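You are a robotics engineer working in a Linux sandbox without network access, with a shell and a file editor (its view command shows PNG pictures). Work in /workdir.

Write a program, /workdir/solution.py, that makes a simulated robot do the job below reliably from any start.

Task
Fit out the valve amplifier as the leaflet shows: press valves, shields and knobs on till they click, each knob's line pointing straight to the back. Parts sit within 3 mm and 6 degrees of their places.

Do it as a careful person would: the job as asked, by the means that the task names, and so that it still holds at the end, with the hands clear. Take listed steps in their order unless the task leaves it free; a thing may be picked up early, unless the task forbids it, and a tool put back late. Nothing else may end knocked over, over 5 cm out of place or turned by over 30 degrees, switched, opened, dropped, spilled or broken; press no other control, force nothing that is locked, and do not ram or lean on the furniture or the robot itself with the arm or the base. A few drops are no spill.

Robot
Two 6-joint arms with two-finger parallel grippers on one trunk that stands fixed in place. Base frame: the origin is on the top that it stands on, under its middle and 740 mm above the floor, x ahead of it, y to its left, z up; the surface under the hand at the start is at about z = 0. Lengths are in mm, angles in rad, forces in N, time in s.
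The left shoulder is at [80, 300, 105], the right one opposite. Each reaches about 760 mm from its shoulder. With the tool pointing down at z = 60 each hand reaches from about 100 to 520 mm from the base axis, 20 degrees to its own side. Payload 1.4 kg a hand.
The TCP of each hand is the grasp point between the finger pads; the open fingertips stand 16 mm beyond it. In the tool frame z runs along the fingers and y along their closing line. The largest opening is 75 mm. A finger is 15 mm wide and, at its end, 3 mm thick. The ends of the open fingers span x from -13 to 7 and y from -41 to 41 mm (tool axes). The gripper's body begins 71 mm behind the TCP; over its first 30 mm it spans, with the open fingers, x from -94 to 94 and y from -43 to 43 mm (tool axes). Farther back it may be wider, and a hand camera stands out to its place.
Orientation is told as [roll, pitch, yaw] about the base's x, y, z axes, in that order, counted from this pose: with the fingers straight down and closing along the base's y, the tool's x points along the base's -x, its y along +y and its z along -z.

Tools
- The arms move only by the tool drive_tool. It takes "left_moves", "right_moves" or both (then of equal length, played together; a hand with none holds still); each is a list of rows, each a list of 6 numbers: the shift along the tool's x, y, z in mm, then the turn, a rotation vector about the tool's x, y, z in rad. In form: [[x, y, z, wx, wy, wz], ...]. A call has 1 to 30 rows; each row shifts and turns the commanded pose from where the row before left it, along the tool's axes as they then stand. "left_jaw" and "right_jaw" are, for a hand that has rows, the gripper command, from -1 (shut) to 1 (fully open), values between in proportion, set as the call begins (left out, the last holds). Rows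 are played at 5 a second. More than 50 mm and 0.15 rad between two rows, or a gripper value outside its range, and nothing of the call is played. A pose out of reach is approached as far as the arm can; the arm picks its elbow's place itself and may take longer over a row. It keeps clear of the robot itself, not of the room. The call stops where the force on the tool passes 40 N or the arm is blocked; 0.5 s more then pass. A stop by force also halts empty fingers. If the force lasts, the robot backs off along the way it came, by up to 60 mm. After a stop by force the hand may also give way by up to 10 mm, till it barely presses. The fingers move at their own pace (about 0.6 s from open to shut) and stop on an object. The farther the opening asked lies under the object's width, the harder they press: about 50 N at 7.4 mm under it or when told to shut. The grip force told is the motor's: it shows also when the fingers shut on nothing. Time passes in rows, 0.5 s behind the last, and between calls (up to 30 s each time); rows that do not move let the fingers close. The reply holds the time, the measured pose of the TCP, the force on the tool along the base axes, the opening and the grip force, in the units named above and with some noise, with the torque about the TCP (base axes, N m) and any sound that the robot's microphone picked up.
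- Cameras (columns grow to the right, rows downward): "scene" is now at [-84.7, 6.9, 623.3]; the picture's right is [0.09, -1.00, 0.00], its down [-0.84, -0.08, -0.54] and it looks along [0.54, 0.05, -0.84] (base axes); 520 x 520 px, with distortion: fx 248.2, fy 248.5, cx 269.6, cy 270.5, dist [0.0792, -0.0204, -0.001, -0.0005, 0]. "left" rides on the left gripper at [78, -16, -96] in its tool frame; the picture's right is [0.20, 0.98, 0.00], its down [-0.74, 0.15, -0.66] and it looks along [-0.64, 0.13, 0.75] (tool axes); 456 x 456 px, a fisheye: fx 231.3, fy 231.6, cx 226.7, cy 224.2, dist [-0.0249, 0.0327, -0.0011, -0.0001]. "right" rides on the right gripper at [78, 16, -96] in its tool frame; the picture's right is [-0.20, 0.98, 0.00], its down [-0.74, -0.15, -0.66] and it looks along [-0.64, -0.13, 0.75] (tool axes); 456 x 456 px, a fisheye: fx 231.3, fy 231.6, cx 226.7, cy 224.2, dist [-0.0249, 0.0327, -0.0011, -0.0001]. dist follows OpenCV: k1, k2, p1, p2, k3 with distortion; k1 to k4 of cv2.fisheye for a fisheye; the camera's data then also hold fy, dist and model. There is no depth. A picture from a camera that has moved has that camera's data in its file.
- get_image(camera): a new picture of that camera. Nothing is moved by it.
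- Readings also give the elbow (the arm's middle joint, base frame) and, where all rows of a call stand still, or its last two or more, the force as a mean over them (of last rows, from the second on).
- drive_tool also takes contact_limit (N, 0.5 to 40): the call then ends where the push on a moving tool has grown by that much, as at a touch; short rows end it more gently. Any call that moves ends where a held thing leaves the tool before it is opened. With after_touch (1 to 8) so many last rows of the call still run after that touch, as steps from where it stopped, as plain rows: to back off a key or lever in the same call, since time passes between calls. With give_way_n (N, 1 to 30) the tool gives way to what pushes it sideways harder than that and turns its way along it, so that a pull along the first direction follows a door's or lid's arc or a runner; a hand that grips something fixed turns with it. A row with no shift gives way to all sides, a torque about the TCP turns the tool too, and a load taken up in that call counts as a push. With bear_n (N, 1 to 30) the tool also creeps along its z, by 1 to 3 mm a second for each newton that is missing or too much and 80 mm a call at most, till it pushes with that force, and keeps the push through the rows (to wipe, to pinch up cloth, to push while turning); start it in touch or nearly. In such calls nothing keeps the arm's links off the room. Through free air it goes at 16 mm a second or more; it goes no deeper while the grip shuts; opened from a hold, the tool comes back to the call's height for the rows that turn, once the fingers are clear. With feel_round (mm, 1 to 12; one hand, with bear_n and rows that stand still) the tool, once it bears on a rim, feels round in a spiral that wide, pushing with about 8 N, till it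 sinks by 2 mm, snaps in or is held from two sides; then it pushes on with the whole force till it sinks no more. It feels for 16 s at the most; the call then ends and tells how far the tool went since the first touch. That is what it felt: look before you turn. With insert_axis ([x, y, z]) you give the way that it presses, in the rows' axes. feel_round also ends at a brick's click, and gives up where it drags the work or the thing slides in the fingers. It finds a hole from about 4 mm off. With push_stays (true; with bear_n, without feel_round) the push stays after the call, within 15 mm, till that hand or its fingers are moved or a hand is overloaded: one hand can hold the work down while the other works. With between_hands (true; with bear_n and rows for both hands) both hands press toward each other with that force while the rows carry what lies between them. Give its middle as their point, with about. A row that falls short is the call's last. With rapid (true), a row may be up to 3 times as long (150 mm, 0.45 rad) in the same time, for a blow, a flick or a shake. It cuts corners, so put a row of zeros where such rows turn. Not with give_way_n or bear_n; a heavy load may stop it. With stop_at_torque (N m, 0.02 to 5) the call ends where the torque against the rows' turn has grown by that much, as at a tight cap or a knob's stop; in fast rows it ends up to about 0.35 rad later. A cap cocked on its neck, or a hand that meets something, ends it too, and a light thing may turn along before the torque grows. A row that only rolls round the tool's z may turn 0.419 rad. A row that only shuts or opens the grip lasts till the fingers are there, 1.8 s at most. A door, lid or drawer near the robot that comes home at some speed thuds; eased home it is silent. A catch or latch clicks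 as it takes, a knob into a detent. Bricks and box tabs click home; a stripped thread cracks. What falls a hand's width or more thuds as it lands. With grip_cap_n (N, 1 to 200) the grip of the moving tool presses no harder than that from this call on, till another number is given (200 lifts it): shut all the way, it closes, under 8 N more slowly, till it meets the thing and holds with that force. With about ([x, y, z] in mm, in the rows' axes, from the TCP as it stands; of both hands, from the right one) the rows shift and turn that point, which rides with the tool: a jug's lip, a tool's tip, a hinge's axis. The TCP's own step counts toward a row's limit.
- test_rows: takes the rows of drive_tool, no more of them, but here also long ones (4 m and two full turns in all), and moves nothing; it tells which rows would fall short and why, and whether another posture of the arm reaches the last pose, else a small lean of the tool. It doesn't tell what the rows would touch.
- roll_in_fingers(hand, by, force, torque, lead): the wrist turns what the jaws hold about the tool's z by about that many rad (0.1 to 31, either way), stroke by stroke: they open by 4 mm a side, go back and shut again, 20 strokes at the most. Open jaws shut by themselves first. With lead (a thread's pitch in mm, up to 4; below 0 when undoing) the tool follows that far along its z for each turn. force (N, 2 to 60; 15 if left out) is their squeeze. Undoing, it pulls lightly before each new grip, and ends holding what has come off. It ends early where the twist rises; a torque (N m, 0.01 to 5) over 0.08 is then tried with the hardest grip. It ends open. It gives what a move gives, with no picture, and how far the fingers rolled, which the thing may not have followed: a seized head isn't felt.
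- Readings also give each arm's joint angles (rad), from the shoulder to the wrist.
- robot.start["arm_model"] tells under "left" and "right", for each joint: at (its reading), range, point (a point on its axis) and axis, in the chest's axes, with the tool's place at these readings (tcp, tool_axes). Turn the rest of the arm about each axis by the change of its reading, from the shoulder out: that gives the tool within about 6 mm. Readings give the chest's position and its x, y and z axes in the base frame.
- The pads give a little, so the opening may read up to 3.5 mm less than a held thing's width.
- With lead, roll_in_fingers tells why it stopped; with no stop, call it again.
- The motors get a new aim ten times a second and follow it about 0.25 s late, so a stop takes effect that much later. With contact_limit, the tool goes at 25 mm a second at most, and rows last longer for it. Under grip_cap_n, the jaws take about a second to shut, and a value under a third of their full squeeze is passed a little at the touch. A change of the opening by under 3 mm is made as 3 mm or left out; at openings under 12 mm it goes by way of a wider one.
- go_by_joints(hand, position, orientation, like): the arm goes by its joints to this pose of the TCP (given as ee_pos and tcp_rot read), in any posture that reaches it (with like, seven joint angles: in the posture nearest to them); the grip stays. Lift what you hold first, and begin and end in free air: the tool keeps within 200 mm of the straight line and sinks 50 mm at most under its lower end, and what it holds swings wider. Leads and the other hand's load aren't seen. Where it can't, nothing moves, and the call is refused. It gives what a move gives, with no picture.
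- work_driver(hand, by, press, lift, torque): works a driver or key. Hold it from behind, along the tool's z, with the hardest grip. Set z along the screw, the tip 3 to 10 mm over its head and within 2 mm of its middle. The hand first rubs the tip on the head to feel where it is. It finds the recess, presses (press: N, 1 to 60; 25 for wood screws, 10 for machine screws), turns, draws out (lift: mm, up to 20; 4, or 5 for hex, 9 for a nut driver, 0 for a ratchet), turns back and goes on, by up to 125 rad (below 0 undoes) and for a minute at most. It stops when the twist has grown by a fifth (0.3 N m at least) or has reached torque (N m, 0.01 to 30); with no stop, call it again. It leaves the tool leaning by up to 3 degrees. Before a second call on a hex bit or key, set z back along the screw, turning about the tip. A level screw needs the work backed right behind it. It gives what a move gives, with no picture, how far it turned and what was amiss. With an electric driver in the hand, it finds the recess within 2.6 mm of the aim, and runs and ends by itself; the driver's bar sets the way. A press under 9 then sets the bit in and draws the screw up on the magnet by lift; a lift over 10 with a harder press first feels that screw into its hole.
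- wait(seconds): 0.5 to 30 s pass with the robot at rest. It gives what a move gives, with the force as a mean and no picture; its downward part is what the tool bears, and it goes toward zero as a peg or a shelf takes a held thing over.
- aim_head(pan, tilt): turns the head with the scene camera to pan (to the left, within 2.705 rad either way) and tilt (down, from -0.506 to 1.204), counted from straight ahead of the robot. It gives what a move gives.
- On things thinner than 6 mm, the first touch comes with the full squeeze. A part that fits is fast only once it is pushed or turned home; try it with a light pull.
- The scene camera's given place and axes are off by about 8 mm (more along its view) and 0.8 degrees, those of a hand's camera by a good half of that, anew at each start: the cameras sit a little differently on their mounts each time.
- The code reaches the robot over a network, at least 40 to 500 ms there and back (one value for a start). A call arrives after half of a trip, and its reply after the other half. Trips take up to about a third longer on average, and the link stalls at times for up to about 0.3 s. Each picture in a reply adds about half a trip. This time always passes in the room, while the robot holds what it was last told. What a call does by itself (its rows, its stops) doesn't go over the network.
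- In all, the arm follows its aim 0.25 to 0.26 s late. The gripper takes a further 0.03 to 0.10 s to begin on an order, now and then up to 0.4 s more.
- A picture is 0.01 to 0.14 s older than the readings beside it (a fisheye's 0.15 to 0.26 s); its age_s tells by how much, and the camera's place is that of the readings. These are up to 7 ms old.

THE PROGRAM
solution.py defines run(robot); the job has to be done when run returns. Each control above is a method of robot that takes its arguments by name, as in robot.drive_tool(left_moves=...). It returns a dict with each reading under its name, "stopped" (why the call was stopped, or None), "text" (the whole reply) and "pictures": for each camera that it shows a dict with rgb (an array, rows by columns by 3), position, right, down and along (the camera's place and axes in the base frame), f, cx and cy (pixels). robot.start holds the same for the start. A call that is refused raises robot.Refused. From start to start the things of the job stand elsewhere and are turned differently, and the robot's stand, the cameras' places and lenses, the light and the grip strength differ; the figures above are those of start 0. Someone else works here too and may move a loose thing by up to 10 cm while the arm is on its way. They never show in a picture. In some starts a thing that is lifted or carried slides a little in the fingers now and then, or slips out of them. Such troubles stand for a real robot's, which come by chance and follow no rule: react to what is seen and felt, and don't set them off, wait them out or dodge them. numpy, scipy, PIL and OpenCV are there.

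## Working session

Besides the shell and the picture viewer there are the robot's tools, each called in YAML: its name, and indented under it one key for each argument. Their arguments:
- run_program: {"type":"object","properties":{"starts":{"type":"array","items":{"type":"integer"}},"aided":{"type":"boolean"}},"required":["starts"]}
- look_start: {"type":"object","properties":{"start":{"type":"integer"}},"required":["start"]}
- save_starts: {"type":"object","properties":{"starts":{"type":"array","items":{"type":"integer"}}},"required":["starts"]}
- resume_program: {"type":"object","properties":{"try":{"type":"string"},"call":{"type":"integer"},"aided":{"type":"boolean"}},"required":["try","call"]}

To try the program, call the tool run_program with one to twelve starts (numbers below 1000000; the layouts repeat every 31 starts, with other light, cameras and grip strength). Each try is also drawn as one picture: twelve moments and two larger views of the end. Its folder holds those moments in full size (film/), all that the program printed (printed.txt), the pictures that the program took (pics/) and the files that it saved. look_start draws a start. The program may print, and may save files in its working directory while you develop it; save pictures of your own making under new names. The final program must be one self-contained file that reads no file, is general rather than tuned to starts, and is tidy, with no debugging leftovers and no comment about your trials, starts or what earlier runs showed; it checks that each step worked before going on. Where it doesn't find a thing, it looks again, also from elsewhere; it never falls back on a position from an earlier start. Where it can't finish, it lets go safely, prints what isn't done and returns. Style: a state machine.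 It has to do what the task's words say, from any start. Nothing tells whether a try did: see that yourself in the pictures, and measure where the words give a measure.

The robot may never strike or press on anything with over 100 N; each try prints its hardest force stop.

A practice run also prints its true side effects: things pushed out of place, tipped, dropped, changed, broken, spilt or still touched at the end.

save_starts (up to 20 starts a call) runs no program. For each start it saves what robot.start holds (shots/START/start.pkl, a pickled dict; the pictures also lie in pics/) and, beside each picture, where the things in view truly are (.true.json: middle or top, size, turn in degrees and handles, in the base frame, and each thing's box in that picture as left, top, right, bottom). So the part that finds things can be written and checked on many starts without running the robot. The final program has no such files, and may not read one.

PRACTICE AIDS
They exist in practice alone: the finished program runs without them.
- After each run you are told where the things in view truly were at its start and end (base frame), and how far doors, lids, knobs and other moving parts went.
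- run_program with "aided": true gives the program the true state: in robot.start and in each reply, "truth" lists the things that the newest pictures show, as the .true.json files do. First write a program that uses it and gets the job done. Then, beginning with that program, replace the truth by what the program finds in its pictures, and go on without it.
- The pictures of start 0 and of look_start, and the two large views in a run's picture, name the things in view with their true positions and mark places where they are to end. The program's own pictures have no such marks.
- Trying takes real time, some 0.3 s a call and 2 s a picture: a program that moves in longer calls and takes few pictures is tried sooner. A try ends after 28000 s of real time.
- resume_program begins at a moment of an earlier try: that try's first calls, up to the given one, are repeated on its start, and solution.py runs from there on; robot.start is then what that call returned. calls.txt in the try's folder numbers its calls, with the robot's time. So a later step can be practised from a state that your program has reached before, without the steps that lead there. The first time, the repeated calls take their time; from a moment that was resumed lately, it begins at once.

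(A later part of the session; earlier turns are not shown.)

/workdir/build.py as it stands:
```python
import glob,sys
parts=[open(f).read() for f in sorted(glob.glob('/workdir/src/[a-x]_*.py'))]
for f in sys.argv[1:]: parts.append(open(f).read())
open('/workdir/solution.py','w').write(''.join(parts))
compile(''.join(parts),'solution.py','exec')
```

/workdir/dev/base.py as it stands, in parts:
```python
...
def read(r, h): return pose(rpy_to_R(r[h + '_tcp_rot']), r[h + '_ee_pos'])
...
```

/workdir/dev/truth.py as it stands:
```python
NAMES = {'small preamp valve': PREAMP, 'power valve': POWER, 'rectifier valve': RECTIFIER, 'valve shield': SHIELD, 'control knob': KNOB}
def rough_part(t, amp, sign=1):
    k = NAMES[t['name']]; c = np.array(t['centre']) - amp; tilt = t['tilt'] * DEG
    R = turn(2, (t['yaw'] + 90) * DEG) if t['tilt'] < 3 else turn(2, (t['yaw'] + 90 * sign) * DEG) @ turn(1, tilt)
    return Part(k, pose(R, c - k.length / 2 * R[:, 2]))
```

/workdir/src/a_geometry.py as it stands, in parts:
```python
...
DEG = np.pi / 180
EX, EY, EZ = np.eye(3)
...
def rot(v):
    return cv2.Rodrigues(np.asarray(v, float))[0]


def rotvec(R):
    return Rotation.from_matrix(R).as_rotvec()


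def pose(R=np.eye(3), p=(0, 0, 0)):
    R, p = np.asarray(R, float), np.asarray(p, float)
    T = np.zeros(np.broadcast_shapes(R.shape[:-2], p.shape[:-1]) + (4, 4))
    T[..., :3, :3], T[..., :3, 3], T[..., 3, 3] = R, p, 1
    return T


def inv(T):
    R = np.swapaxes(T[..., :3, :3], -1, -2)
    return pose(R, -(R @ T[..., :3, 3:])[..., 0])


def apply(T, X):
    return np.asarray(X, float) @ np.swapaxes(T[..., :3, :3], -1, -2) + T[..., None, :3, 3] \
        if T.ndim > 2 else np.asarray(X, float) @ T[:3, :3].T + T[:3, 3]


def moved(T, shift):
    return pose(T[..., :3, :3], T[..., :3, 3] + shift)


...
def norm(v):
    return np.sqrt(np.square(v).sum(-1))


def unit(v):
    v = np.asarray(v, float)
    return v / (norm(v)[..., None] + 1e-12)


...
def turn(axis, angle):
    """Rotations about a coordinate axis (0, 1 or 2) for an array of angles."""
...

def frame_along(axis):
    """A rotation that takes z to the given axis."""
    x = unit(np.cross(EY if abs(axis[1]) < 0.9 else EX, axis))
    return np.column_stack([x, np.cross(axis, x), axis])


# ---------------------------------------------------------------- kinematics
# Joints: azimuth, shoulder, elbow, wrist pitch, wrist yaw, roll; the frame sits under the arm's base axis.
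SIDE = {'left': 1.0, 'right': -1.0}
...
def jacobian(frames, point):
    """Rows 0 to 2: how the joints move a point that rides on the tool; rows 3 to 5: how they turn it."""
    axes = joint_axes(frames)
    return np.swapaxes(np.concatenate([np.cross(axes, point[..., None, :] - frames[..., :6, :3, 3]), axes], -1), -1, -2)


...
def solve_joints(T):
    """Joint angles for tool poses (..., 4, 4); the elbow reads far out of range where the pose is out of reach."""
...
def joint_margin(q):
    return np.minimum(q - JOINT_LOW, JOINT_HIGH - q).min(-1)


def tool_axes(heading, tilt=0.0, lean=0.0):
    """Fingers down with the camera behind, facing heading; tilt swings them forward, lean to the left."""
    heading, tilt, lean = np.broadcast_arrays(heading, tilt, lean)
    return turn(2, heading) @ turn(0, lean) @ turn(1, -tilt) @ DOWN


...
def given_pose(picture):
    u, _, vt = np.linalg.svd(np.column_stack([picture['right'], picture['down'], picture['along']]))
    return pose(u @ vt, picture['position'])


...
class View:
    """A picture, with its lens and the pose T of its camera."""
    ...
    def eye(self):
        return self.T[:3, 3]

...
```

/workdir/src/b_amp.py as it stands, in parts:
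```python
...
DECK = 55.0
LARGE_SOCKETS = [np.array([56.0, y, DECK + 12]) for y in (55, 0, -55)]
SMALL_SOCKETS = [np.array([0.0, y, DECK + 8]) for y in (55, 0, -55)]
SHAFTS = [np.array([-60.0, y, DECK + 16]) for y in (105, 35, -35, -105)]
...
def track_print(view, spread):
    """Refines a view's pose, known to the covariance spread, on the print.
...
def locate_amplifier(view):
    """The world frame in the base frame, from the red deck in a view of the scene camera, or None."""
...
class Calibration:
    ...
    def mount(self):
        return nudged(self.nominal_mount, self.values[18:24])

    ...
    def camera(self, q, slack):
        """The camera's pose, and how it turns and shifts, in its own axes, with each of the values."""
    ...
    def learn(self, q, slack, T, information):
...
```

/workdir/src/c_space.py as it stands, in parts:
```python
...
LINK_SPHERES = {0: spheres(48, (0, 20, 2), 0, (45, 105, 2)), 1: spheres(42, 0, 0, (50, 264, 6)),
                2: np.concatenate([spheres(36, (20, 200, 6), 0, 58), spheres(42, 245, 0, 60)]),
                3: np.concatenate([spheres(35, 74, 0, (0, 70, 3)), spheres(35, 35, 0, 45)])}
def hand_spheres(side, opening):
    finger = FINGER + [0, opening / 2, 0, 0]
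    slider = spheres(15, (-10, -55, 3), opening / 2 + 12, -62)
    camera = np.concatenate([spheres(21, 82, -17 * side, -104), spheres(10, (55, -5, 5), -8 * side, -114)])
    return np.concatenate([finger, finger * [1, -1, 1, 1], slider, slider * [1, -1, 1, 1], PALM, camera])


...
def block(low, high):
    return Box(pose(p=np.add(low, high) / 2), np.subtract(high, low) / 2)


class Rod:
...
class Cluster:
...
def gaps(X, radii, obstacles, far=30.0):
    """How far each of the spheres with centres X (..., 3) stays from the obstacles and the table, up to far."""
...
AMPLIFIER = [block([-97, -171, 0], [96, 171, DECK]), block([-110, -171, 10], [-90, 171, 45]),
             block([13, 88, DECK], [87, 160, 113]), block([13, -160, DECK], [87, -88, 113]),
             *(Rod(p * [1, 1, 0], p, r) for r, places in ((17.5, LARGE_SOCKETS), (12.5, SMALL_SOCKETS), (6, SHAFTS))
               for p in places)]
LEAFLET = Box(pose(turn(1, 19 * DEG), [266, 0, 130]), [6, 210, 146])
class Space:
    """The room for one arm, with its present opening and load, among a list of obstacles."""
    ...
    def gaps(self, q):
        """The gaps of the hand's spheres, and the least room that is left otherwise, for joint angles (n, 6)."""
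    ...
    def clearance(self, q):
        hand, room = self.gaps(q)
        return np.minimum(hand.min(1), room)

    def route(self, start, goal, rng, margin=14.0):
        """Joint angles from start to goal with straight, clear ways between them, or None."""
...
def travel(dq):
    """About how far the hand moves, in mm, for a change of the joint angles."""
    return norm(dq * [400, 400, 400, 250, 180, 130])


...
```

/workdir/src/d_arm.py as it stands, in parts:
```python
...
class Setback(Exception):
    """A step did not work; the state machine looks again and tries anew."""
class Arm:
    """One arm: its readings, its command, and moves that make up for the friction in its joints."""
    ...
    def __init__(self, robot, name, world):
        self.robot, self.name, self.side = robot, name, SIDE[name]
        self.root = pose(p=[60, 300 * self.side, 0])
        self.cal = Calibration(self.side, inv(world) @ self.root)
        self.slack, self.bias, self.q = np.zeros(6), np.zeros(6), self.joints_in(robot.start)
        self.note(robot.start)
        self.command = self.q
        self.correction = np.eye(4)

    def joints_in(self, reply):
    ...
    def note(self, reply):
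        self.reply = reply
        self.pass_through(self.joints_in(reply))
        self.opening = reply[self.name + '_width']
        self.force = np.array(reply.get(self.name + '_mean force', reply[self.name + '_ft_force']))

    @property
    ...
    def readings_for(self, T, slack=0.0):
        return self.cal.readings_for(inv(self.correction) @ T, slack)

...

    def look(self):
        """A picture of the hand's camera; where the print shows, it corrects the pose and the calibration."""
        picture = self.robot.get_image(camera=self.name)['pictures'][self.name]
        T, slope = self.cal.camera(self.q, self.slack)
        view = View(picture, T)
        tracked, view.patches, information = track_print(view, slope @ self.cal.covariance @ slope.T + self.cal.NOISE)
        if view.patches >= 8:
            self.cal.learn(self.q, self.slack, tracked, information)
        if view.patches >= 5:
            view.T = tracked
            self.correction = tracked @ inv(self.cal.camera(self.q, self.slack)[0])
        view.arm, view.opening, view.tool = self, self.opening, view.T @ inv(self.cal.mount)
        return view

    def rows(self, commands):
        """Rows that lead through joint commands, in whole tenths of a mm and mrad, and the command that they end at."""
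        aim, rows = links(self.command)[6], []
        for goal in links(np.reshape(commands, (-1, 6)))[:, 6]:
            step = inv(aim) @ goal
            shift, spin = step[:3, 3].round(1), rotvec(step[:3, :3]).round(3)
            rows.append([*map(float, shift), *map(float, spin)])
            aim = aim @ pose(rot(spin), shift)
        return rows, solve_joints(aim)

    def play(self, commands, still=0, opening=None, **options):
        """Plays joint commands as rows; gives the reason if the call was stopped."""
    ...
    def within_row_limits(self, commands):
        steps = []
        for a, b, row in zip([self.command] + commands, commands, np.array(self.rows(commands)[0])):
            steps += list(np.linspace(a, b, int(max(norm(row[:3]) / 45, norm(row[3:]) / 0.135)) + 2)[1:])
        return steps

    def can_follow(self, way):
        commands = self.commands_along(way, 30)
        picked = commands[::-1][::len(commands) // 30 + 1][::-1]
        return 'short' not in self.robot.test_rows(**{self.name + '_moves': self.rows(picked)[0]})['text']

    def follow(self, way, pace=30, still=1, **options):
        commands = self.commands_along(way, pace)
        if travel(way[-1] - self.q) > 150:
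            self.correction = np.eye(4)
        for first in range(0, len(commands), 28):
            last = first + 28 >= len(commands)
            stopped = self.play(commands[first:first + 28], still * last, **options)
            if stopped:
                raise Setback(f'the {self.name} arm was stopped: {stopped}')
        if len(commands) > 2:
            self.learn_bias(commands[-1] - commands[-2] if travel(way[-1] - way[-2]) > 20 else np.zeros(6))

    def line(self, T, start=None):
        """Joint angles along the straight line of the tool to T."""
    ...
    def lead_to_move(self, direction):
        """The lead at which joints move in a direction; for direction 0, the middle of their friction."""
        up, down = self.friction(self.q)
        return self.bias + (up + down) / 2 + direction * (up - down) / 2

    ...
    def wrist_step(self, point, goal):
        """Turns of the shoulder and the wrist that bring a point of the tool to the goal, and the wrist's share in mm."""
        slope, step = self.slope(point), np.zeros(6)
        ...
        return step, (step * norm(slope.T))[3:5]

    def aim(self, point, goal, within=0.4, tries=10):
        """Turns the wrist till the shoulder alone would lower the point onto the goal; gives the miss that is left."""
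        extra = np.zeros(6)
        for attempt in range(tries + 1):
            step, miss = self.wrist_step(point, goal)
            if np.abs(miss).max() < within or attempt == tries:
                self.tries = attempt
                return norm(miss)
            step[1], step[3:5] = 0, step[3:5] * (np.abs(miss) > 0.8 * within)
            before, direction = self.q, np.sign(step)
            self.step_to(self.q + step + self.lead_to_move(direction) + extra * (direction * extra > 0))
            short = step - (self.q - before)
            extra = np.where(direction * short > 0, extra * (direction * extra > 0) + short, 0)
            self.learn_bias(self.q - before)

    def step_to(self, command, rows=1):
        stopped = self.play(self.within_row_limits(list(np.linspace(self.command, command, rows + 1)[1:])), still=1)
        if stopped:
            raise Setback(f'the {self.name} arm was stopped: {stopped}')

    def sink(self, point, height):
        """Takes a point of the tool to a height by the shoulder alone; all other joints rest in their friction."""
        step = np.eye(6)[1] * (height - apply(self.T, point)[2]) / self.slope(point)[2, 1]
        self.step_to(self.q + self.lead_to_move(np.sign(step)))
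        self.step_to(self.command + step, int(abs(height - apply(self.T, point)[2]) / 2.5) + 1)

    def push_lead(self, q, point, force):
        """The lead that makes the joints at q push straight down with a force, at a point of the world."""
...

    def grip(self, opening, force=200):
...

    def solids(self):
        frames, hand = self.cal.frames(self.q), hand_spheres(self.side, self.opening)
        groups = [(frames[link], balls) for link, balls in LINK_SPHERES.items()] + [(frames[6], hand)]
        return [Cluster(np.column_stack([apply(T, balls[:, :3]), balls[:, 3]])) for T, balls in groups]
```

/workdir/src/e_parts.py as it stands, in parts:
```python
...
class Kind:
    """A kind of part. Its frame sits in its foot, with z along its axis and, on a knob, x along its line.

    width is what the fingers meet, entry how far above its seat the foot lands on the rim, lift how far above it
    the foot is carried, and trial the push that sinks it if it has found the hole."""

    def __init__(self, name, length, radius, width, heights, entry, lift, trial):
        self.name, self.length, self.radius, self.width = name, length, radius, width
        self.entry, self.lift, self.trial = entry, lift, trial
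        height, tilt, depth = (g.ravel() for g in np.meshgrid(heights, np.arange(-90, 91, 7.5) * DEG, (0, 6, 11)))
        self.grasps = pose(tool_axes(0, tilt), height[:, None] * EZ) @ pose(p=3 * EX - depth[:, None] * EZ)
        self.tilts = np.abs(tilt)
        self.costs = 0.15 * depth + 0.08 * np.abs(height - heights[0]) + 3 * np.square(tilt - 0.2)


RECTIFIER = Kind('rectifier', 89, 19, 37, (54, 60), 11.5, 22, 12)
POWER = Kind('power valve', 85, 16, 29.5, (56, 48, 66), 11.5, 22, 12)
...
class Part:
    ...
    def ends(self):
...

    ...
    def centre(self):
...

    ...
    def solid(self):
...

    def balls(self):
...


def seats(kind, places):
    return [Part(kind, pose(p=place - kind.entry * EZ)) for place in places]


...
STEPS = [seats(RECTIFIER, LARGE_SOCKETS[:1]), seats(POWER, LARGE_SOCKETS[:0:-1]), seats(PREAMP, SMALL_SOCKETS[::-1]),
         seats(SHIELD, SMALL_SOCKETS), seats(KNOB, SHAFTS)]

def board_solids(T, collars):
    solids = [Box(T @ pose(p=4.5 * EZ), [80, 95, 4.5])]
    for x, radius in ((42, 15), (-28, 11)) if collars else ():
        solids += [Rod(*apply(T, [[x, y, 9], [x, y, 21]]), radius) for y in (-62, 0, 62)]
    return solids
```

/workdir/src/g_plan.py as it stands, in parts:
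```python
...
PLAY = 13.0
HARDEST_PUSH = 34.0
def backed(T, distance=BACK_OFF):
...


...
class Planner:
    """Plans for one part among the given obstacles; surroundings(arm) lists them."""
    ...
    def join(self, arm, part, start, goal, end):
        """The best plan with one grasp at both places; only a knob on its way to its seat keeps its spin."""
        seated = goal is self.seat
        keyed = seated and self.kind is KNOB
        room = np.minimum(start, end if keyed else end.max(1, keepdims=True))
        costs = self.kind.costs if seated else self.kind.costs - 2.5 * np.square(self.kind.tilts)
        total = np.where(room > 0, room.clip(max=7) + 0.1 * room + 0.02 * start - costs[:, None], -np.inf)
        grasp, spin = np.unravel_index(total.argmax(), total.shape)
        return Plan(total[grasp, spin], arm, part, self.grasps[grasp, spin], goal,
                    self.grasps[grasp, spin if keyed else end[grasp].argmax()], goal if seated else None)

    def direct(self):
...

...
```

```bash
cd /workdir && python3 - <<'E'
s=open('src/a_geometry.py').read()
a=s.index("def frame_along"); b=s.index("# ---------------------------------------------------------------- kinematics")
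s=s[:a]+'''def frame_along(axis, hint=(0.8, 0.6, 0)):
    """Rotations that take z to the given axes, and x as near to the hint as can be."""
    y = unit(np.cross(axis, hint))
    return np.stack([np.cross(y, axis), y, axis], -1)


def swing(a, b):
    """The least rotation that takes the direction a to b."""
    normal = np.cross(a, b)
    return rot(unit(normal) * np.arctan2(norm(normal), a @ b))


'''+s[b:]
open('src/a_geometry.py','w').write(s)

s=open('src/d_arm.py').read()
a=s.index("    def look(self)"); b=s.index("    def rows(")
s=s[:a]+'''    def look(self, pushing=False):
        """A picture of the hand's camera. Where the print shows, it gives the camera's pose, and a free arm learns from it."""
        picture = self.robot.get_image(camera=self.name)['pictures'][self.name]
        T, slope = self.cal.camera(self.q, self.slack)
        view, spread = View(picture, T), slope @ self.cal.covariance @ slope.T + self.cal.NOISE * (40 if pushing else 1)
        for doubt in (1, 10):
            tracked, view.patches, information = track_print(view, doubt * spread)
            if view.patches >= 5:
                view.T = tracked
                break
        if view.patches >= 8 and not pushing:
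            self.cal.learn(self.q, self.slack, tracked, information)
        if view.patches >= 5 and not pushing:
            self.correction = tracked @ inv(self.cal.camera(self.q, self.slack)[0])
        view.arm, view.tool = self, view.T @ inv(self.cal.mount)
        return view

'''+s[b:]
s=s.replace("        self.force = np.array(reply.get(self.name + '_mean force', reply[self.name + '_ft_force']))\n","        self.clicked |= 'snap' in reply['text'] or 'click' in reply['text']\n")
s=s.replace("        self.note(robot.start)\n        self.command = self.q\n        self.correction = np.eye(4)\n","        self.command, self.correction, self.clicked = self.q, np.eye(4), False\n        self.note(robot.start)\n")
s=s.replace("                self.tries = attempt\n","")
a=s.index("    def solids(self)")
s=s[:a]+'''    def solids(self, q=None, opening=None):
        frames = self.cal.frames(self.q if q is None else q)
        groups = [(frames[link], balls) for link, balls in LINK_SPHERES.items()]
        groups.append((frames[6], hand_spheres(self.side, self.opening if opening is None else opening)))
        return [Cluster(np.column_stack([apply(T, balls[:, :3]), balls[:, 3]])) for T, balls in groups]
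'''
s=s.replace('''    def sink(self, point, height):''','''    def raised(self, T, point, rise):
        """The tool's pose from which the shoulder alone lowers a point of it by rise, to end at T."""
        q = self.readings_for(T)
        q[1] += rise / jacobian(self.cal.frames(q), apply(T, point))[2, 1]
        return self.correction @ self.cal.frames(q)[6]

    def push(self, T, point, force):
        """Pushes down with a point of the tool, which keeps its height and otherwise takes the pose T."""
        q = self.readings_for(moved(T, (apply(self.T, point) - apply(T, point))[2] * EZ), self.slack)
        self.step_to(q + self.lead_to_move(0) + self.push_lead(q, apply(self.T, point), force), 3)

    def relax(self):
        self.step_to(self.q + self.lead_to_move(0), 4)

    def sink(self, point, height):''')
s=s.replace("""        stopped = self.play(self.within_row_limits(list(np.linspace(self.command, command, rows + 1)[1:])), still=1)
""","""        stopped = self.play(self.within_row_limits(list(np.linspace(self.command, command, rows + 1)[1:])), still=2)
""")
s=s.replace("def follow(self, way, pace=30, still=1, **options)","def follow(self, way, pace=30, still=2, **options)")
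s=s.replace("        self.slack, self.bias, self.q =","        self.rest = solve_joints(pose(tool_axes(0.9 * self.side, 0.6), turn(2, 0.9 * self.side) @ [260, 0, 250]))\n        self.slack, self.bias, self.q =")
open('src/d_arm.py','w').write(s)

s=open('src/e_parts.py').read()
s=s.replace('''    width is what the fingers meet, entry how far above its seat the foot lands on the rim, lift how far above it
    the foot is carried, and trial the push that sinks it if it has found the hole."""

    def __init__(self, name, length, radius, width, heights, entry, lift, trial):
        self.name, self.length, self.radius, self.width = name, length, radius, width
        self.entry, self.lift, self.trial = entry, lift, trial
''','''    width is what the fingers meet at the given heights. Above its seat, the foot lands on a rim at entry and begins
    to resist at snug; trial is the push that sinks it well below the rim if it has found its way in."""

    def __init__(self, name, length, radius, width, heights, entry, snug, trial):
        self.name, self.length, self.radius, self.width = name, length, radius, width
        self.entry, self.snug, self.trial, self.lift = entry, snug, trial, entry + 10
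''')
a=s.index("RECTIFIER = "); b=s.index("KINDS = ")
s=s[:a]+'''RECTIFIER = Kind('rectifier', 89, 19, 37, (52, 58), 11.5, 9.5, 13)
POWER = Kind('power valve', 85, 16, 29.5, (56, 48, 66), 11.5, 9.5, 13)
PREAMP = Kind('preamp valve', 58, 10.5, 21, (36, 28, 44), 8, 6.5, 9)
SHIELD = Kind('shield', 62, 14, 28, (44, 32, 53), 57, 5, 0)
KNOB = Kind('knob', 18, 13.5, 21, (11,), 14, 2, 0)
'''+s[b:]
s=s.replace("def seats(kind, places):\n    return [Part(kind, pose(p=place - kind.entry * EZ)) for place in places]","def seats(kind, places, height):\n    return [Part(kind, pose(p=[x, y, DECK + height])) for x, y, _ in places]")
a=s.index("STEPS = "); b=s.index("def board_solids")
s=s[:a]+'''STEPS = [seats(RECTIFIER, LARGE_SOCKETS[:1], 0.5), seats(POWER, LARGE_SOCKETS[:0:-1], 0.5),
         seats(PREAMP, SMALL_SOCKETS[::-1], 0), seats(SHIELD, SMALL_SOCKETS, 1), seats(KNOB, SHAFTS, 2)]


'''+s[b:]
open('src/e_parts.py','w').write(s)
E
cat >> src/g_plan.py <<'E'


def viewpoints(arm, obstacles, targets, rng, distance=(140, 220), steepness=0.5, margin=20, count=5000):
    """Joint angles and camera places from which an arm sees the targets, ahead of its fingers and unhidden."""
    middle, up = np.mean(targets, 0), rng.uniform(steepness, 1, count)
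    towards = turn(2, rng.uniform(-np.pi, np.pi, count)) @ np.stack([np.sqrt(1 - up ** 2), 0 * up, up], 1)[..., None]
    eyes = middle + towards[..., 0] * rng.uniform(*distance, (count, 1))
    axes = frame_along(-towards[..., 0], rng.normal(size=(count, 3)))
    axes = axes @ turn(1, rng.uniform(-0.25, 0.25, count)) @ turn(0, -rng.uniform(0.3, 0.6, count))
    tool = pose(axes, eyes) @ inv(arm.cal.mount)
    kept = np.flatnonzero(joint_margin(solve_joints(inv(arm.cal.base) @ tool)) > 0.1)[:400]
    if not len(kept):
        return np.zeros((0, 6)), np.zeros((0, 3))
    q, eyes = arm.readings_for(tool[kept]), eyes[kept]
    sight = eyes[:, None, None] - np.asarray(targets)[:, None]
    sight = np.asarray(targets)[:, None] + sight * np.linspace(0.14, 0.95, 14)[:, None]
    clear = (Space(arm, obstacles).clearance(q) > margin) & (gaps(sight, 0, obstacles).min((1, 2)) > 1)
    return q[clear], eyes[clear]
E
cat > src/h_job.py <<'E'


# ---------------------------------------------------------------- the job

SEARCH = [np.zeros(3)] * 2 + [turn(2, k * 2.4) @ EX * (1.1 + 0.1 * k) for k in range(12)]
GRIP = 50


class Job:
    """The state machine: each state is a method that does one step, checks it, and gives the next state."""

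    def __init__(self, robot):
        self.robot, self.rng = robot, np.random.default_rng(0)
        self.arms, self.fixed, self.boards = [], [], []
        self.loose, self.fitted = [], []
        self.plan = self.held = self.watcher = None

    def other(self, arm):
        return self.arms[arm is self.arms[0]]

    def things(self, but=None):
        return self.fixed + self.boards + [part.solid() for part in self.loose + self.fitted if part is not but]

    def obstacles(self, arm, but=None):
        return self.things(but) + self.other(arm).solids()

    def go(self, arm, q, **options):
        load = self.held.balls() if self.held and arm is self.plan.arm else None
        space = Space(arm, self.obstacles(arm), options.get('opening'), load)
        for _ in range(4):
            way = space.route(arm.q, q, self.rng)
            if way is not None and arm.can_follow(way):
                return arm.follow(way, **options)
        raise Setback(f'there is no clear way for the {arm.name} arm')

    def park(self, *arms):
        for arm in arms:
            if travel(arm.q - arm.rest) > 25:
                self.go(arm, arm.rest, still=0)

    def views_of(self, arm, targets, count, but=None, **options):
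        """Pictures of the targets from directions that differ as much as they can."""
        q, eyes = viewpoints(arm, self.obstacles(arm, but), targets, self.rng, **options)
        towards, views = unit(eyes - np.mean(targets, 0)), []
        variety = np.full(len(q), 0.9)
        for _ in range(min(count, len(q))):
            best = (variety + 0.3 * towards[:, 2] - travel(q - arm.q) / 2500).argmax()
            variety = np.minimum(variety, norm(towards - towards[best]))
            self.go(arm, q[best])
            views.append(arm.look())
        return views

    def calibrate(self):
        for arm in self.arms:
            q, _ = viewpoints(arm, self.obstacles(arm), [[-25, 0, DECK + 20]], self.rng, (180, 250), 0.55, 25)
            visited, good = [arm.q], 0
            while good < 12 and len(visited) < 24:
                best = (norm(q[:, None] - visited).min(1) * (len(visited) > 1) - 0.15 * norm(q - arm.q)).argmax()
                visited.append(q[best])
                self.go(arm, q[best])
                good += arm.look().patches >= 8
            self.park(arm)
        return self.survey

    def post_watcher(self):
        """The free arm puts its camera where it sees the seat from the side."""
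        plan, arm = self.plan, self.plan.arm
        hover = moved(plan.goal_tool, plan.part.kind.lift * EZ)
        opening, watcher = plan.part.kind.width + PLAY, self.other(arm)
        taken = [plan.goal_tool, moved(hover, 15 * EZ), backed(plan.goal_tool), backed(plan.part.T @ plan.grasp)]
        busy = [solid for T in taken for solid in arm.solids(arm.readings_for(T), opening)]
        foot = plan.seat.ends[0] + (plan.part.kind.entry + 8) * EZ
        own = unit(apply(hover, arm.cal.mount[:3, 3]) - foot)
        q, eyes = viewpoints(watcher, self.obstacles(watcher) + busy, [foot], self.rng, (150, 300), 0.25, 24, 12000)
        self.watcher = None
        if len(q):
            towards = unit(eyes - foot)
            worth = norm(np.cross(towards, own)) * norm(towards[:, :2]) ** 0.7 / (norm(eyes - foot) + 60)
            self.go(watcher, q[worth.argmax()])
            self.watcher = watcher

    def pick(self):
        plan, arm, part = self.plan, self.plan.arm, self.plan.part
        self.park(self.other(arm))
        if plan.seat:
            self.park(arm)
            self.post_watcher()
        self.go(arm, arm.readings_for(backed(part.T @ plan.grasp)), opening=part.kind.width + PLAY)
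        self.check_place(part)
        arm.follow(arm.line(part.T @ plan.grasp), pace=12)
        arm.aim(np.zeros(3), (part.T @ plan.grasp)[:3, 3], within=1.2, tries=3)
        self.check_place(part)
        arm.grip(0, GRIP)
        if not part.kind.width - 6 < arm.opening < 2 * part.kind.radius + 2:
            raise Setback(f'the fingers closed to {arm.opening:.0f} mm on the {part.kind.name}')
        self.held = Part(part.kind, inv(arm.T) @ part.T)
        self.loose.remove(part)
        self.measure_held()
        arm.follow(arm.line(moved(arm.T, 26 * EZ)), pace=8)
        return self.carry

    def goal_tool(self):
        """The pose of the tool, near the planned one, that brings the part as it is now held to the goal."""
        goal, R = self.plan.goal, self.plan.goal_tool[:3, :3]
        if self.plan.seat and self.held.kind is KNOB:
            return goal.T @ inv(self.held.T)
        R = swing(R @ self.held.T[:3, 2], goal.T[:3, 2]) @ R
        return pose(R, goal.T[:3, 3] - R @ self.held.T[:3, 3])

    def carry(self):
        plan, arm = self.plan, self.plan.arm
        self.go(arm, arm.readings_for(moved(self.goal_tool(), (plan.part.kind.lift + 12 if plan.seat else 24) * EZ)))
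        self.misses = 0
        return self.align if plan.seat else self.put_down

    def align(self):
        arm, kind = self.plan.arm, self.held.kind
        mouth = self.plan.seat.ends[0] + kind.entry * EZ + SEARCH[self.misses]
        for attempt in range(8):
            self.measure_held(self.watcher)
            foot = self.held.ends[0]
            hover = arm.raised(moved(self.goal_tool(), kind.entry * EZ + SEARCH[self.misses]), foot, 7)
            height = apply(arm.T, foot)[2] - mouth[2]
            if norm(rotvec(hover[:3, :3] @ arm.T[:3, :3].T)) > (1.2 + 0.2 * attempt) * DEG or not 3 < height < 12:
                arm.follow(arm.line(hover), pace=6)
            elif norm(arm.wrist_step(foot, mouth)[1]) < (1.5 if kind is SHIELD else 0.45 + 0.05 * attempt):
                break
            arm.aim(foot, mouth)
        return self.enter

    def enter(self):
        arm, kind, foot = self.plan.arm, self.held.kind, self.held.ends[0]
        rim, arm.clicked = self.plan.seat.ends[0, 2] + kind.entry, False
        arm.sink(foot, rim - (3 if kind.trial else 6))
        for force in (kind.trial / 2, kind.trial) if kind.trial else ():
            arm.push(self.goal_tool(), foot, force)
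        if arm.clicked or self.foot_height() < rim - 2.2:
            return self.press
        self.misses += 1
        arm.relax()
        arm.sink(foot, rim + 7)
        if self.misses == len(SEARCH):
            raise Setback(f'the {kind.name} does not find its way in')
        return self.align

    def press(self):
        arm, kind, foot, goal = self.plan.arm, self.held.kind, self.held.ends[0], self.goal_tool()
        if not kind.trial:
            arm.follow(arm.line(moved(goal, kind.snug * EZ)), pace=5)
        for force in np.arange(kind.trial + 4, HARDEST_PUSH + 1, 3.5):
            if not arm.clicked:
                arm.push(goal, foot, force)
        arm.relax()
        if not arm.clicked:
            raise Setback(f'the {kind.name} did not click')
        self.fitted.append(self.plan.seat)
        self.let_go()
        return self.choose

    def put_down(self):
        arm = self.plan.arm
        self.measure_held()
        arm.follow(arm.line(self.goal_tool()), pace=6)
        self.loose.append(Part(self.held.kind, arm.T @ self.held.T))
        self.let_go()
        return self.choose

    def let_go(self):
        arm, self.held = self.plan.arm, None
        arm.grip(self.plan.part.kind.width + PLAY)
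        arm.follow(arm.line(backed(arm.T)), pace=12)
E
cat > dev/x4.py <<'E'
import pickle, time, traceback
np.set_printoptions(precision=1, suppress=True, linewidth=200)
class Data(Job):
    def start(s):
        r = s.robot; p = r.start['pictures']['scene']; world = locate_amplifier(View(p, given_pose(p)))
        s.amp = np.round((world[:3, 3] - [35, 0, 0]) / 50) * 50 + [35, 0, 0]; s.file = open('log.pkl', 'wb'); s.tag = 'cal'; s.known = []; s.seen = {}
        s.rng = np.random.default_rng(int(abs(p['position'][0]) * 1000))
        s.arms = [Arm(r, h, world) for h in SIDE]; get = r.get_image
        def spy(camera): s.last = get(camera=camera); return s.last
        r.get_image = spy
        for a in s.arms:
            def look(pushing=False, a=a, f=a.look):
                v = f(pushing); s.log(v, pushing); return v
            a.look = look
        s.fixed = AMPLIFIER + [LEAFLET, Rod(apply(inv(world), [-15, 0, 0]), apply(inv(world), [-85, 0, 620]), 45)]
        s.boards = [block([-85, 195, 0], [85, 395, 96]), block([-90, -400, 0], [90, -195, 72])]
        s.park(*s.arms); return s.calibrate
    def log(s, v, pushing):
        for t in s.last['truth']:
            if 'board' in t['name']: s.seen[t['name']] = t
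            elif t['name'] in NAMES and s.tag in ('cal', 'survey') and not any(o['name'] == t['name'] and norm(np.subtract(o['centre'], t['centre'])) < 12 for o in s.known): s.known.append(t)
        pickle.dump(dict(pic=s.last['pictures'][v.arm.name], T=v.T, tool=v.tool, cam=v.arm.name, tag=s.tag, truth=s.last['truth'], patches=v.patches, amp=s.amp, q=v.arm.q, slack=v.arm.slack, pushing=pushing, time=v.arm.reply['time_s'], opening=v.arm.opening,
            held=(s.held.kind.name, s.held.T, s.plan.arm.name, s.plan.arm.T) if s.held else None), s.file); s.file.flush()
    def survey(s):
        s.tag = 'survey'
        for a in s.arms:
            for x, y in ((-140, 90), (-140, 230), (-130, 380), (-10, 390), (-10, 260), (130, 260), (130, 390)):
                s.views_of(a, [[x, y * a.side, 110 if abs(x) < 50 else 30]], 1, distance=(130, 170) if abs(x) < 50 else (190, 260), steepness=.7)
            s.park(a)
        s.boards = [o for n, t in s.seen.items() for o in board_solids(pose(turn(2, (t['yaw'] + 90) * DEG), (t['centre'] - s.amp) * [1, 1, 0]), 'valve' in n)]
        s.loose = [rough_part(t, s.amp) for t in s.known]; s.tag = 'inspect'
        for a in s.arms:
            for p in s.loose:
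                if p.centre[1] * a.side > 0: s.views_of(a, [p.centre], 5 if p.tilt > .1 else 1, but=p, distance=(120, 200), steepness=.3)
            s.park(a)
        return s.choose
    def truth_of(s, kind, near):
        L = [t for t in s.last['truth'] if NAMES.get(t['name']) is kind]
        return min(L, key=lambda t: norm(t['centre'] - s.amp - near)) if L else dict(centre=near + s.amp, tilt=-1, yaw=0)
    def check_place(s, part):
        s.tag = 'pre'; s.plan.arm.look(); t = s.truth_of(part.kind, part.centre)
        if norm(t['centre'] - s.amp - part.centre) > 3:
            print('MOVED', part.centre, t); part.T = rough_part(t, s.amp).T; raise Setback('moved')
    def measure_held(s, watcher=None, pushing=False):
        a = s.plan.arm; s.tag = 'held'; v = a.look(pushing); now = Part(s.held.kind, v.tool @ s.held.T); t = s.truth_of(now.kind, now.centre); d = t['centre'] - s.amp - now.centre
        if watcher: s.tag = 'watch'; watcher.look()
        if norm(d) > 1.8 or abs(t['tilt'] - now.tilt / DEG) > 2.5:
            print(' {slid', d @ v.tool[:3, :3], d, t['tilt'], round(now.tilt / DEG), v.patches, a.opening, round(a.reply['time_s'] - s.t0), end='}')
            if not pushing: s.held.T = moved(s.held.T, d @ v.tool[:3, :3])
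        return now.ends[0] + d
    def foot_height(s):
        f = s.measure_held(s.watcher, True) - s.plan.seat.ends[0] - s.held.kind.entry * EZ; print(' foot', f, end=''); return f[2] + s.plan.seat.ends[0, 2] + s.held.kind.entry
    def choose(s):
        print(); s.tag = 'after'
        if s.plan:
            s.plan.arm.look(); t = s.truth_of(s.plan.part.kind, s.plan.seat.centre); print('  ->', t['centre'] - s.amp - s.plan.seat.centre, t['tilt'], t['yaw'])
            s.views_of(s.plan.arm, [s.plan.seat.centre], 1, but=s.plan.seat, steepness=.3)
        s.park(*s.arms)
        for step in STEPS:
            for seat in step:
                if seat in s.fitted or seat in s.skip or seat.kind is SHIELD and not any(f.kind is PREAMP and norm(f.centre - seat.centre) < 9 for f in s.fitted): continue
                for p in s.loose:
                    if p.kind is seat.kind and p.tilt < .05:
                        base = p.kind.costs; p.kind.costs = base * .3 + s.rng.uniform(0, 3, len(base)) + np.abs(p.kind.tilts - s.rng.uniform(0, 1.1)) * 5
                        s.plan = Planner(s.arms, lambda a: [o.solid() for o in s.loose + s.fitted if o is not p and norm(o.centre - seat.centre) > 9] + s.fixed + s.boards + s.other(a).solids(), p, seat, s.rng).direct(); p.kind.costs = base
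                        if s.plan.score > -5:
                            g = s.plan.grasp; s.t0 = s.arms[0].reply['time_s']
                            print(p.kind.name, s.plan.arm.name, 'phi', round(np.arctan2(-g[2, 0], -g[2, 2]) / DEG), 'foot', inv(g)[:3, 3], 'q', s.plan.arm.readings_for(s.plan.goal_tool)[3:], end=' '); return s.pick
                s.skip.append(seat)
def run(robot):
    s = Data(robot); s.skip = []; state = s.start; push = Arm.push
    def spy(a, T, p, f):
        push(a, T, p, f)
        if a.clicked: print(' SNAP', f, 'w', a.opening, end='')
    Arm.push = spy; fails = 0
    while state and fails < 5:
        try: state = state()
        except Setback as e:
            print('\nSETBACK', state.__name__, e); fails += 1
            try:
                if s.plan:
                    if s.held: s.skip.append(s.plan.seat); s.plan.arm.relax()
                    s.let_go()
            except Setback as e: print(e)
            state = s.choose if s.loose else None
        except Exception: print(traceback.format_exc()); break
    print('\n' * 80)
E
python3 build.py dev/truth.py dev/x4.py
```

```text
(no output)
```

run_program:
  starts: [13,10]
  aided: true

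```text
start 13: the program ran to its end; ended at 1638 s after 969 calls; force stops 0; side effects: none; picture: runs/018_start13/film.png
truly, at the start (base frame, mm): small preamp valve middle [251.0, 338.0, 39.0], turned -88.0 degrees; small preamp valve middle [253.0, 276.0, 39.0], turned -88.0 degrees; valve shield middle [327.0, -183.0, 40.0], turned -90.0 degrees; valve shield middle [327.0, -245.0, 40.0], turned -90.0 degrees; valve shield middle [327.0, -307.0, 40.0], turned -90.0 degrees; power valve middle [321.0, 340.0, 53.0], turned -88.0 degrees; power valve middle [323.0, 278.0, 53.0], turned -88.0 degrees; rectifier valve middle [319.0, 402.0, 55.0], turned -88.0 degrees; control knob middle [269.0, -192.0, 18.0], turned 75.0 degrees; control knob middle [173.0, -266.0, 9.0], turned -42.0 degrees; control knob middle [255.0, -268.0, 18.0], turned -90.0 degrees; control knob middle [255.0, -314.0, 18.0], turned -90.0 degrees; red patch plug middle [444.0, -365.0, 7.0], turned -90.0 degrees; red patch plug middle [444.0, -405.0, 7.0], turned -90.0 degrees; red patch lead middle [329.0, -385.0, 3.0]; valve board middle [279.0, 339.0, 11.0], turned -88.0 degrees
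truly, at the end (base frame, mm): small preamp valve middle [290.0, -43.0, 66.0], turned -171.0 degrees; valve shield middle [285.0, 52.0, 93.0], turned -80.0 degrees; valve shield middle [327.0, -245.0, 40.0], turned -90.0 degrees; valve shield middle [327.0, -307.0, 40.0], turned -90.0 degrees; power valve middle [341.0, -5.0, 102.0], turned -100.0 degrees; power valve middle [341.0, 50.0, 98.0], turned -7.0 degrees; rectifier valve middle [341.0, 105.0, 100.0], turned 110.0 degrees; control knob middle [225.0, 155.0, 66.0], turned -90.0 degrees; control knob middle [225.0, 85.0, 66.0], turned -90.0 degrees; control knob middle [225.0, 15.0, 66.0], turned -90.0 degrees; control knob middle [225.0, -55.0, 66.0], turned -90.0 degrees; blue patch lead middle [329.0, -455.0, 3.0]; red patch lead middle [329.0, -385.0, 3.0]; valve board middle [279.0, 339.0, 11.0], turned -88.0 degrees; blue patch plug middle [444.0, -475.0, 7.0], turned -90.0 degrees; blue patch plug middle [444.0, -435.0, 7.0], turned -90.0 degrees

rectifier left phi 30 foot [26.  -0.  61.2] q [ 1.1 -0.6  1.2]  {slid [-0.3 -0.8  1.8] [-1.  -1.  -1.4] 1 0 15 36.2 72} foot [-0.4  0.3 -6.5] SNAP 24.0 w 36.2
  -> [0. 0. 0.] 0 110.0
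power valve left phi 60 foot [54.2  0.  33. ] q [-0.1 -0.3  0.1]  foot [-0.3  0.3 -6.5]
SETBACK press the left arm was stopped: stopped in row 5 (left hand): the arm was blocked; the commanded pose is now the measured one

  -> [0. 0. 4.] 0 -100.0
power valve left phi 60 foot [54.2 -0.  44. ] q [ 0.9  1.  -1.3]  {slid [ 0.9 -0.7 -1.8] [-1.6 -1.3  0.1] 1 1 6 26.5 84} foot [ 0.1 -0.9 -6.5] SNAP 20.5 w 26.5
  -> [0. 0. 0.] 0 -7.0
preamp valve left phi 23 foot [10.8 -0.  33.3] q [ 0.9 -0.3  0.6]  foot [ 0.1  0.1 -2. ] foot [ 0.1  0.  -2. ] foot [ 0.1 -0.1 -2. ] foot [ 0.1 -0.1 -2. ] foot [ 0.1 -0.1 -2. ] foot [ 0.1 -0.1 -2. ] foot [ 1.  -0.1 -2. ] foot [ 1.  -0.1 -2. ] foot [ 1.  -0.1 -2. ] foot [ 0.9 -0.1 -2. ] foot [ 0.9 -0.2 -2. ] foot [-1.3  0.8 -1. ] foot [ 0.9 -0.2 -2. ] foot [ 0.   1.9 -1. ]
SETBACK enter the preamp valve does not find its way in

  -> [  5. -38. -18.] 96 -171.0
preamp valve left phi 38 foot [18.9 -0.  28.6] q [ 0.7  0.5 -0.9]  foot [ 0.1  0.  -2. ] foot [ 0.1 -0.  -3. ] SNAP 16.5 w 19.4
  -> [0. 0. 0.] 0 -109.0
shield left phi 45 foot [28.1 -0.  31.1] q [ 0.6  0.6 -1. ] 
SETBACK pick there is no clear way for the left arm

  -> [  42. -233.  -47.] 0 -90.0
shield right phi 23 foot [13.8 -0.  40.7] q [ 1.  -0.3  0.9]  {slid [ 2.1 -0.6  2.5] [-0.9 -0.8 -3.1] 1 0 27 26.8 35} foot [ 0.7  1.6 -7. ]
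SETBACK press the shield did not click

  -> [0. 2. 6.] 0 -80.0
knob right phi 23 foot [ 1.2 -0.  21.2] q [ 1.3  0.4 -1. ]  foot [-0.1 -0.1 -9. ] SNAP 14.5 w 20.0
  -> [0. 0. 0.] 0 -90.0
knob left phi 30 foot [ 2.5 -0.  20.5] q [ 0.8 -0.5  0.9]  {slid [-0.8 -3.4  0.8] [-2. -3. -0.] 1 0 0 19.6 30} foot [-0.3  0.1 -8. ] SNAP 18.0 w 19.6
  -> [0. 0. 0.] 0 -90.0
knob right phi 45 foot [ 4.8 -0.  18.8] q [ 0.2  0.1 -0.1]  {slid [ 0.2 -2.2 -0.2] [ 2. -1. -0.] 0 0 0 23.8 26} {slid [0.1 1.7 1.3] [-1.3  1.4 -0.9] 1 0 15 23.8 39} foot [-0.1 -0.1 -6. ] SNAP 18.0 w 23.8
  -> [0. 0. 0.] 0 -90.0
knob right phi 23 foot [ 1.2  0.  21.2] q [ 0.8  0.3 -0.6]  {slid [-0.7  1.3  1.3] [-1.3  1.2 -0.9] 1 0 10 20.0 39} foot [-0.1 -0.1 -5. ] SNAP 18.0 w 20.0
  -> [0. 0. 0.] 0 -90.0

start 10: the program ran to its end; ended at 1505 s after 1114 calls; force stops 0; side effects: none; picture: runs/018_start10/film.png
truly, at the start (base frame, mm): small preamp valve middle [257.0, 307.0, 39.0], turned -90.0 degrees; small preamp valve middle [257.0, 245.0, 39.0], turned -90.0 degrees; small preamp valve middle [131.0, 302.0, 10.0], turned -169.0 degrees; valve shield middle [335.0, -278.0, 23.0], turned -84.0 degrees; valve shield middle [327.0, -345.0, 40.0], turned -90.0 degrees; valve shield middle [374.0, -398.0, 21.0], turned -58.0 degrees; power valve middle [327.0, 245.0, 53.0], turned -90.0 degrees; power valve middle [199.0, 257.0, 22.0], turned -173.0 degrees; rectifier valve middle [327.0, 307.0, 55.0], turned -90.0 degrees; control knob middle [255.0, -276.0, 18.0], turned -90.0 degrees; control knob middle [280.0, -322.0, 18.0], turned -61.0 degrees; control knob middle [255.0, -368.0, 18.0], turned -90.0 degrees; valve board middle [285.0, 245.0, 11.0], turned -90.0 degrees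; knob board middle [285.0, -345.0, 5.0], turned -90.0 degrees; red patch plug middle [444.0, -465.0, 7.0], turned -90.0 degrees; red patch lead middle [329.0, -485.0, 3.0]
truly, at the end (base frame, mm): small preamp valve middle [292.0, -140.0, 64.0], turned 119.0 degrees; small preamp valve middle [131.0, 302.0, 10.0], turned -169.0 degrees; valve shield middle [335.0, -278.0, 23.0], turned -84.0 degrees; valve shield middle [285.0, -50.0, 87.0], turned -63.0 degrees; valve shield middle [374.0, -398.0, 21.0], turned -58.0 degrees; power valve middle [341.0, -105.0, 98.0], turned -170.0 degrees; power valve middle [193.0, 288.0, 21.0], turned 87.0 degrees; rectifier valve middle [341.0, 5.0, 100.0], turned 151.0 degrees; control knob middle [225.0, 55.0, 66.0], turned -85.0 degrees; control knob middle [225.0, -15.0, 66.0], turned -94.0 degrees; control knob middle [225.0, -85.0, 66.0], turned -89.0 degrees; control knob middle [225.0, -155.0, 66.0], turned -90.0 degrees; red patch lead middle [329.0, -485.0, 3.0]; blue patch lead middle [329.0, -555.0, 3.0]; knob board middle [285.0, -345.0, 5.0], turned -90.0 degrees; red patch plug middle [444.0, -505.0, 7.0], turned -90.0 degrees
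q [ 1.2 -0.2  0.4]  {slid [-0.4  1.   1.6] [ 1.2 -0.8 -1.3] 0 1 14 27.7 37} foot [-0.2  0.1 -7.5] SNAP 20.5 w 27.7
  -> [0. 0. 0.] 0 -170.0
preamp valve left phi 45 foot [16.8  0.  19.8] q [ 0.3  0.2 -0.2]  {slid [-0.8  1.3 -1.9] [0.5 1.4 2. ] 1 0 15 19.4 44} foot [ 0.1 -0.1 -2. ] foot [-2.   3.1 -1. ] foot [ 0.1 -0.2 -2. ] foot [ 0.1 -0.3  0. ] foot [-2.1  3.  -1. ] foot [-1.   3.1 -1. ] foot [ 0.1 -0.2 -2. ] foot [ 0.1 -0.2 -2. ] foot [-1.   1.9 -1. ] foot [ 0.1 -0.2 -2. ] foot [ 0.1  0.9 -2. ] foot [-2.2  0.8 -1. ] foot [-0.1 -1.  -2. ] foot [-1.2  4.3 -1. ]
SETBACK enter the preamp valve does not find its way in

  -> [  7. -35. -20.] 89 119.0
preamp valve left phi 30 foot [11.   0.  30.2] q [ 1.   0.5 -1. ]  {slid [-2.  -0.4 -0.4] [ 1.5 -0.4  1.4] 1 0 23 19.8 39} foot [-0.1  0.2 -2. ] foot [-0.2  0.1 -2. ] foot [-0.1  0.  -2. ] foot [-0.2  0.  -2. ] foot [-1.3 -1.2 -1. ] foot [-0.3  1.  -2. ] foot [-1.6 -1.1 -1. ] foot [ 0.6  0.2 -3. ] SNAP 16.5 w 19.8
  -> [0. 0. 0.] 1 -101.0
shield right phi 15 foot [ 5.3 -0.  30.9] q [ 1.  -0.1  0.5]  {slid [0.8 1.6 1.3] [-0.9  1.4 -1.4] 1 1 25 27.0 34} foot [-0.  -0.7 -7. ] SNAP 25.0 w 27.0
  -> [0. 0. 0.] 0 -63.0
knob right phi 23 foot [ 1.2 -0.  21.2] q [ 1.2 -0.3  1.3]  {slid [-3.  -0.6 -1.4] [ 2.2 -1.   2.4] 5 0 0 23.9 25} {slid [-0.8  0.4  1.7] [ 1.5  0.2 -1.2] 4 0 12 23.6 35} {slid [ 0.4 -0.4 -0.4] [-0.5 -0.3  0.2] 5 1 10 23.6 46} {slid [ 0.4  0.4 -1. ] [-0.7  0.5  0.7] 5 2 10 23.6 58} {slid [-0.7 -0.1  0.7] [ 0.9 -0.2 -0.3] 6 2 13 23.6 70} {slid [ 0.3  0.1 -0.6] [-0.5  0.1  0.4] 5 2 11 23.6 84} {slid [-0.5 -0.   0.5] [ 0.7 -0.1 -0.2] 6 2 12 23.6 88} {slid [ 0.2 -0.8 -0.3] [-0.4 -0.7  0.2] 5 2 9 23.6 96} {slid [-0.1  0.8 -0.2] [0.2 0.8 0.2] 6 2 14 23.6 100} foot [ 0.2 -0.3 -7. ] SNAP 28.5 w 23.6
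  -> [0. 0. 0.] 0 -85.0
knob right phi 7 foot [-1.6  0.  21.9] q [ 1.2 -0.1  1.5]  {slid [1.9 0.2 0.1] [-1.5  1.1 -0.4] 0 0 14 19.8 48} foot [-2.  1. -1.] {slid [ 1.9  0.  -0.1] [-1.6  0.9 -0.2] 0 0 13 19.8 67} foot [-2.  1. -1.] foot [ 0.  -0.2 -6. ] SNAP 18.0 w 19.8
  -> [0. 0. 0.] 0 -94.0
knob right phi 15 foot [-0.2 -0.  21.6] q [ 1.1 -0.2  1.2]  {slid [ 0.2 -2.2 -0.1] [-1. -2. -0.] 1 0 0 19.8 24} {slid [ 0.7  2.  -0.3] [-0.1  2.2  0.1] 1 0 16 19.8 36} foot [-0.  -0.2 -4. ] SNAP 18.0 w 19.8
  -> [0. 0. 0.] 0 -89.0
knob right phi -23 foot [-7.2 -0.  21.2] q [1.1 0.4 1.6]  foot [-0.3 -0.  -4. ] SNAP 18.0 w 19.8
  -> [0. 0. 0.] 0 -90.0
```

```bash
cd /workdir && python3 - <<'E'
s=open('src/e_parts.py').read()
a=s.index("    width is what"); b=s.index("KINDS = ")
s=s[:a]+'''    width is what the fingers meet at the given heights. Above its seat, the foot is carried at lift and lands on a
    rim at entry; trial is the push that sinks it well below the rim if it has found its way in."""

    def __init__(self, name, length, radius, width, heights, lift, entry, trial):
        self.name, self.length, self.radius, self.width = name, length, radius, width
        self.lift, self.entry, self.trial = lift, entry, trial
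        height, tilt, depth = (g.ravel() for g in np.meshgrid(heights, np.arange(-90, 91, 7.5) * DEG, (0, 6, 11)))
        clear_of_foot = height - (16 - depth) * np.cos(tilt) - 7.5 * np.abs(np.sin(tilt)) > 5.4
        height, tilt, depth = height[clear_of_foot], tilt[clear_of_foot], depth[clear_of_foot]
        self.grasps = pose(tool_axes(0, tilt), height[:, None] * EZ) @ pose(p=3 * EX - depth[:, None] * EZ)
        self.tilts = np.abs(tilt)
        self.costs = 0.15 * depth + 0.08 * np.abs(height - heights[0]) + 3 * np.square(tilt - 0.2)


RECTIFIER = Kind('rectifier', 89, 19, 37, (52, 58), 22, 11, 13)
POWER = Kind('power valve', 85, 16, 29.5, (56, 48, 66), 22, 11, 13)
PREAMP = Kind('preamp valve', 58, 10.5, 21, (36, 28, 44), 18, 7.5, 13)
SHIELD = Kind('shield', 62, 14, 28, (44, 32, 53), 66, 6, None)
KNOB = Kind('knob', 18, 13.5, 21, (11.5, 13.5, 15.5), 24, 13, 0)
'''+s[b:]
open('src/e_parts.py','w').write(s)

s=open('src/g_plan.py').read()
s=s.replace("        total = np.where(room > 0,","        costs = costs + norm(part.centre - arm.cal.base[:3, 3]) / 100 - 3\n        total = np.where(room > 0,")
open('src/g_plan.py','w').write(s)

s=open('src/h_job.py').read()
a=s.index("    def align(self)"); b=s.index("    def put_down(self)")
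s=s[:a]+'''    def align(self):
        arm, kind = self.plan.arm, self.held.kind
        shift = kind.entry * EZ + SEARCH[self.misses]
        mouth = self.plan.seat.ends[0] + shift
        for attempt in range(8):
            self.measure_held(self.watcher)
            foot, goal = self.held.ends[0], self.goal_tool()
            hover = arm.raised(moved(goal, shift), foot, 7)
            offset, twist = apply(arm.T, foot) - mouth, norm(rotvec(hover[:3, :3] @ arm.T[:3, :3].T))
            if offset[2] > kind.lift - kind.entry - 5 and (twist > 4 * DEG or norm(offset[:2]) > 5):
                arm.follow(arm.line(moved(goal, kind.lift * EZ)), pace=6)
            if twist > (1.2 + 0.2 * attempt) * DEG or not 3 < offset[2] < 12:
                arm.follow(arm.line(hover), pace=6)
            elif norm(arm.wrist_step(foot, mouth)[1]) < 0.45 + 0.05 * attempt:
                break
            arm.aim(foot, mouth)
        return self.press

    def press(self):
        arm, kind, foot, goal = self.plan.arm, self.held.kind, self.held.ends[0], self.goal_tool()
        rim, arm.clicked = self.plan.seat.ends[0, 2] + kind.entry, False
        arm.sink(foot, rim - (6 if kind is KNOB else 3))
        for force in (kind.trial / 2, kind.trial) if kind.trial else ():
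            arm.push(goal, foot, force)
        if not arm.clicked and kind.trial is not None and self.foot_height() > rim - 2:
            return self.retry
        if kind is KNOB:
            arm.follow(arm.line(moved(goal, 2 * EZ)), pace=5)
        for force in np.arange((kind.trial or 4) + 3.5, HARDEST_PUSH + 1, 3.5):
            if not arm.clicked:
                arm.push(goal, foot, force)
        if not arm.clicked:
            return self.retry
        arm.relax()
        self.fitted.append(self.plan.seat)
        self.let_go()
        return self.choose

    def retry(self):
        arm, kind = self.plan.arm, self.held.kind
        self.misses += 1
        arm.relax()
        if self.misses == len(SEARCH):
            raise Setback(f'the {kind.name} does not find its way in')
        arm.sink(self.held.ends[0], self.plan.seat.ends[0, 2] + kind.entry + 7)
        return self.align

'''+s[b:]
open('src/h_job.py','w').write(s)

s=open('dev/x4.py').read()
s=s.replace("class Data(Job):","NOTES = []\ndef print(*a, end='\\n'):\n    with open('notes.txt', 'a') as f: f.write(' '.join(map(str, a)) + end)\nclass Data(Job):")
s=s.replace("        push(a, T, p, f)\n","        s.f = f; push(a, T, p, f)\n").replace("state.__name__, e)","state.__name__, e, getattr(s, 'f', 0))").replace("    print('\\n' * 80)\n","")
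s=s.replace("norm(d) > 1.8 or abs(t['tilt'] - now.tilt / DEG) > 2.5:\n            print(","norm(d) > 1.8 or abs(t['tilt'] - now.tilt / DEG) > 2.5:\n            if norm(d) > 3.5 or abs(t['tilt'] - now.tilt / DEG) > 3.5: print(")
s=s.replace("if seat in s.fitted or","if len(s.fitted) + len(s.skip) >= 13 or seat in s.fitted or")
open('dev/x4.py','w').write(s)
E
python3 build.py dev/truth.py dev/x4.py
```

```text
(no output)
```

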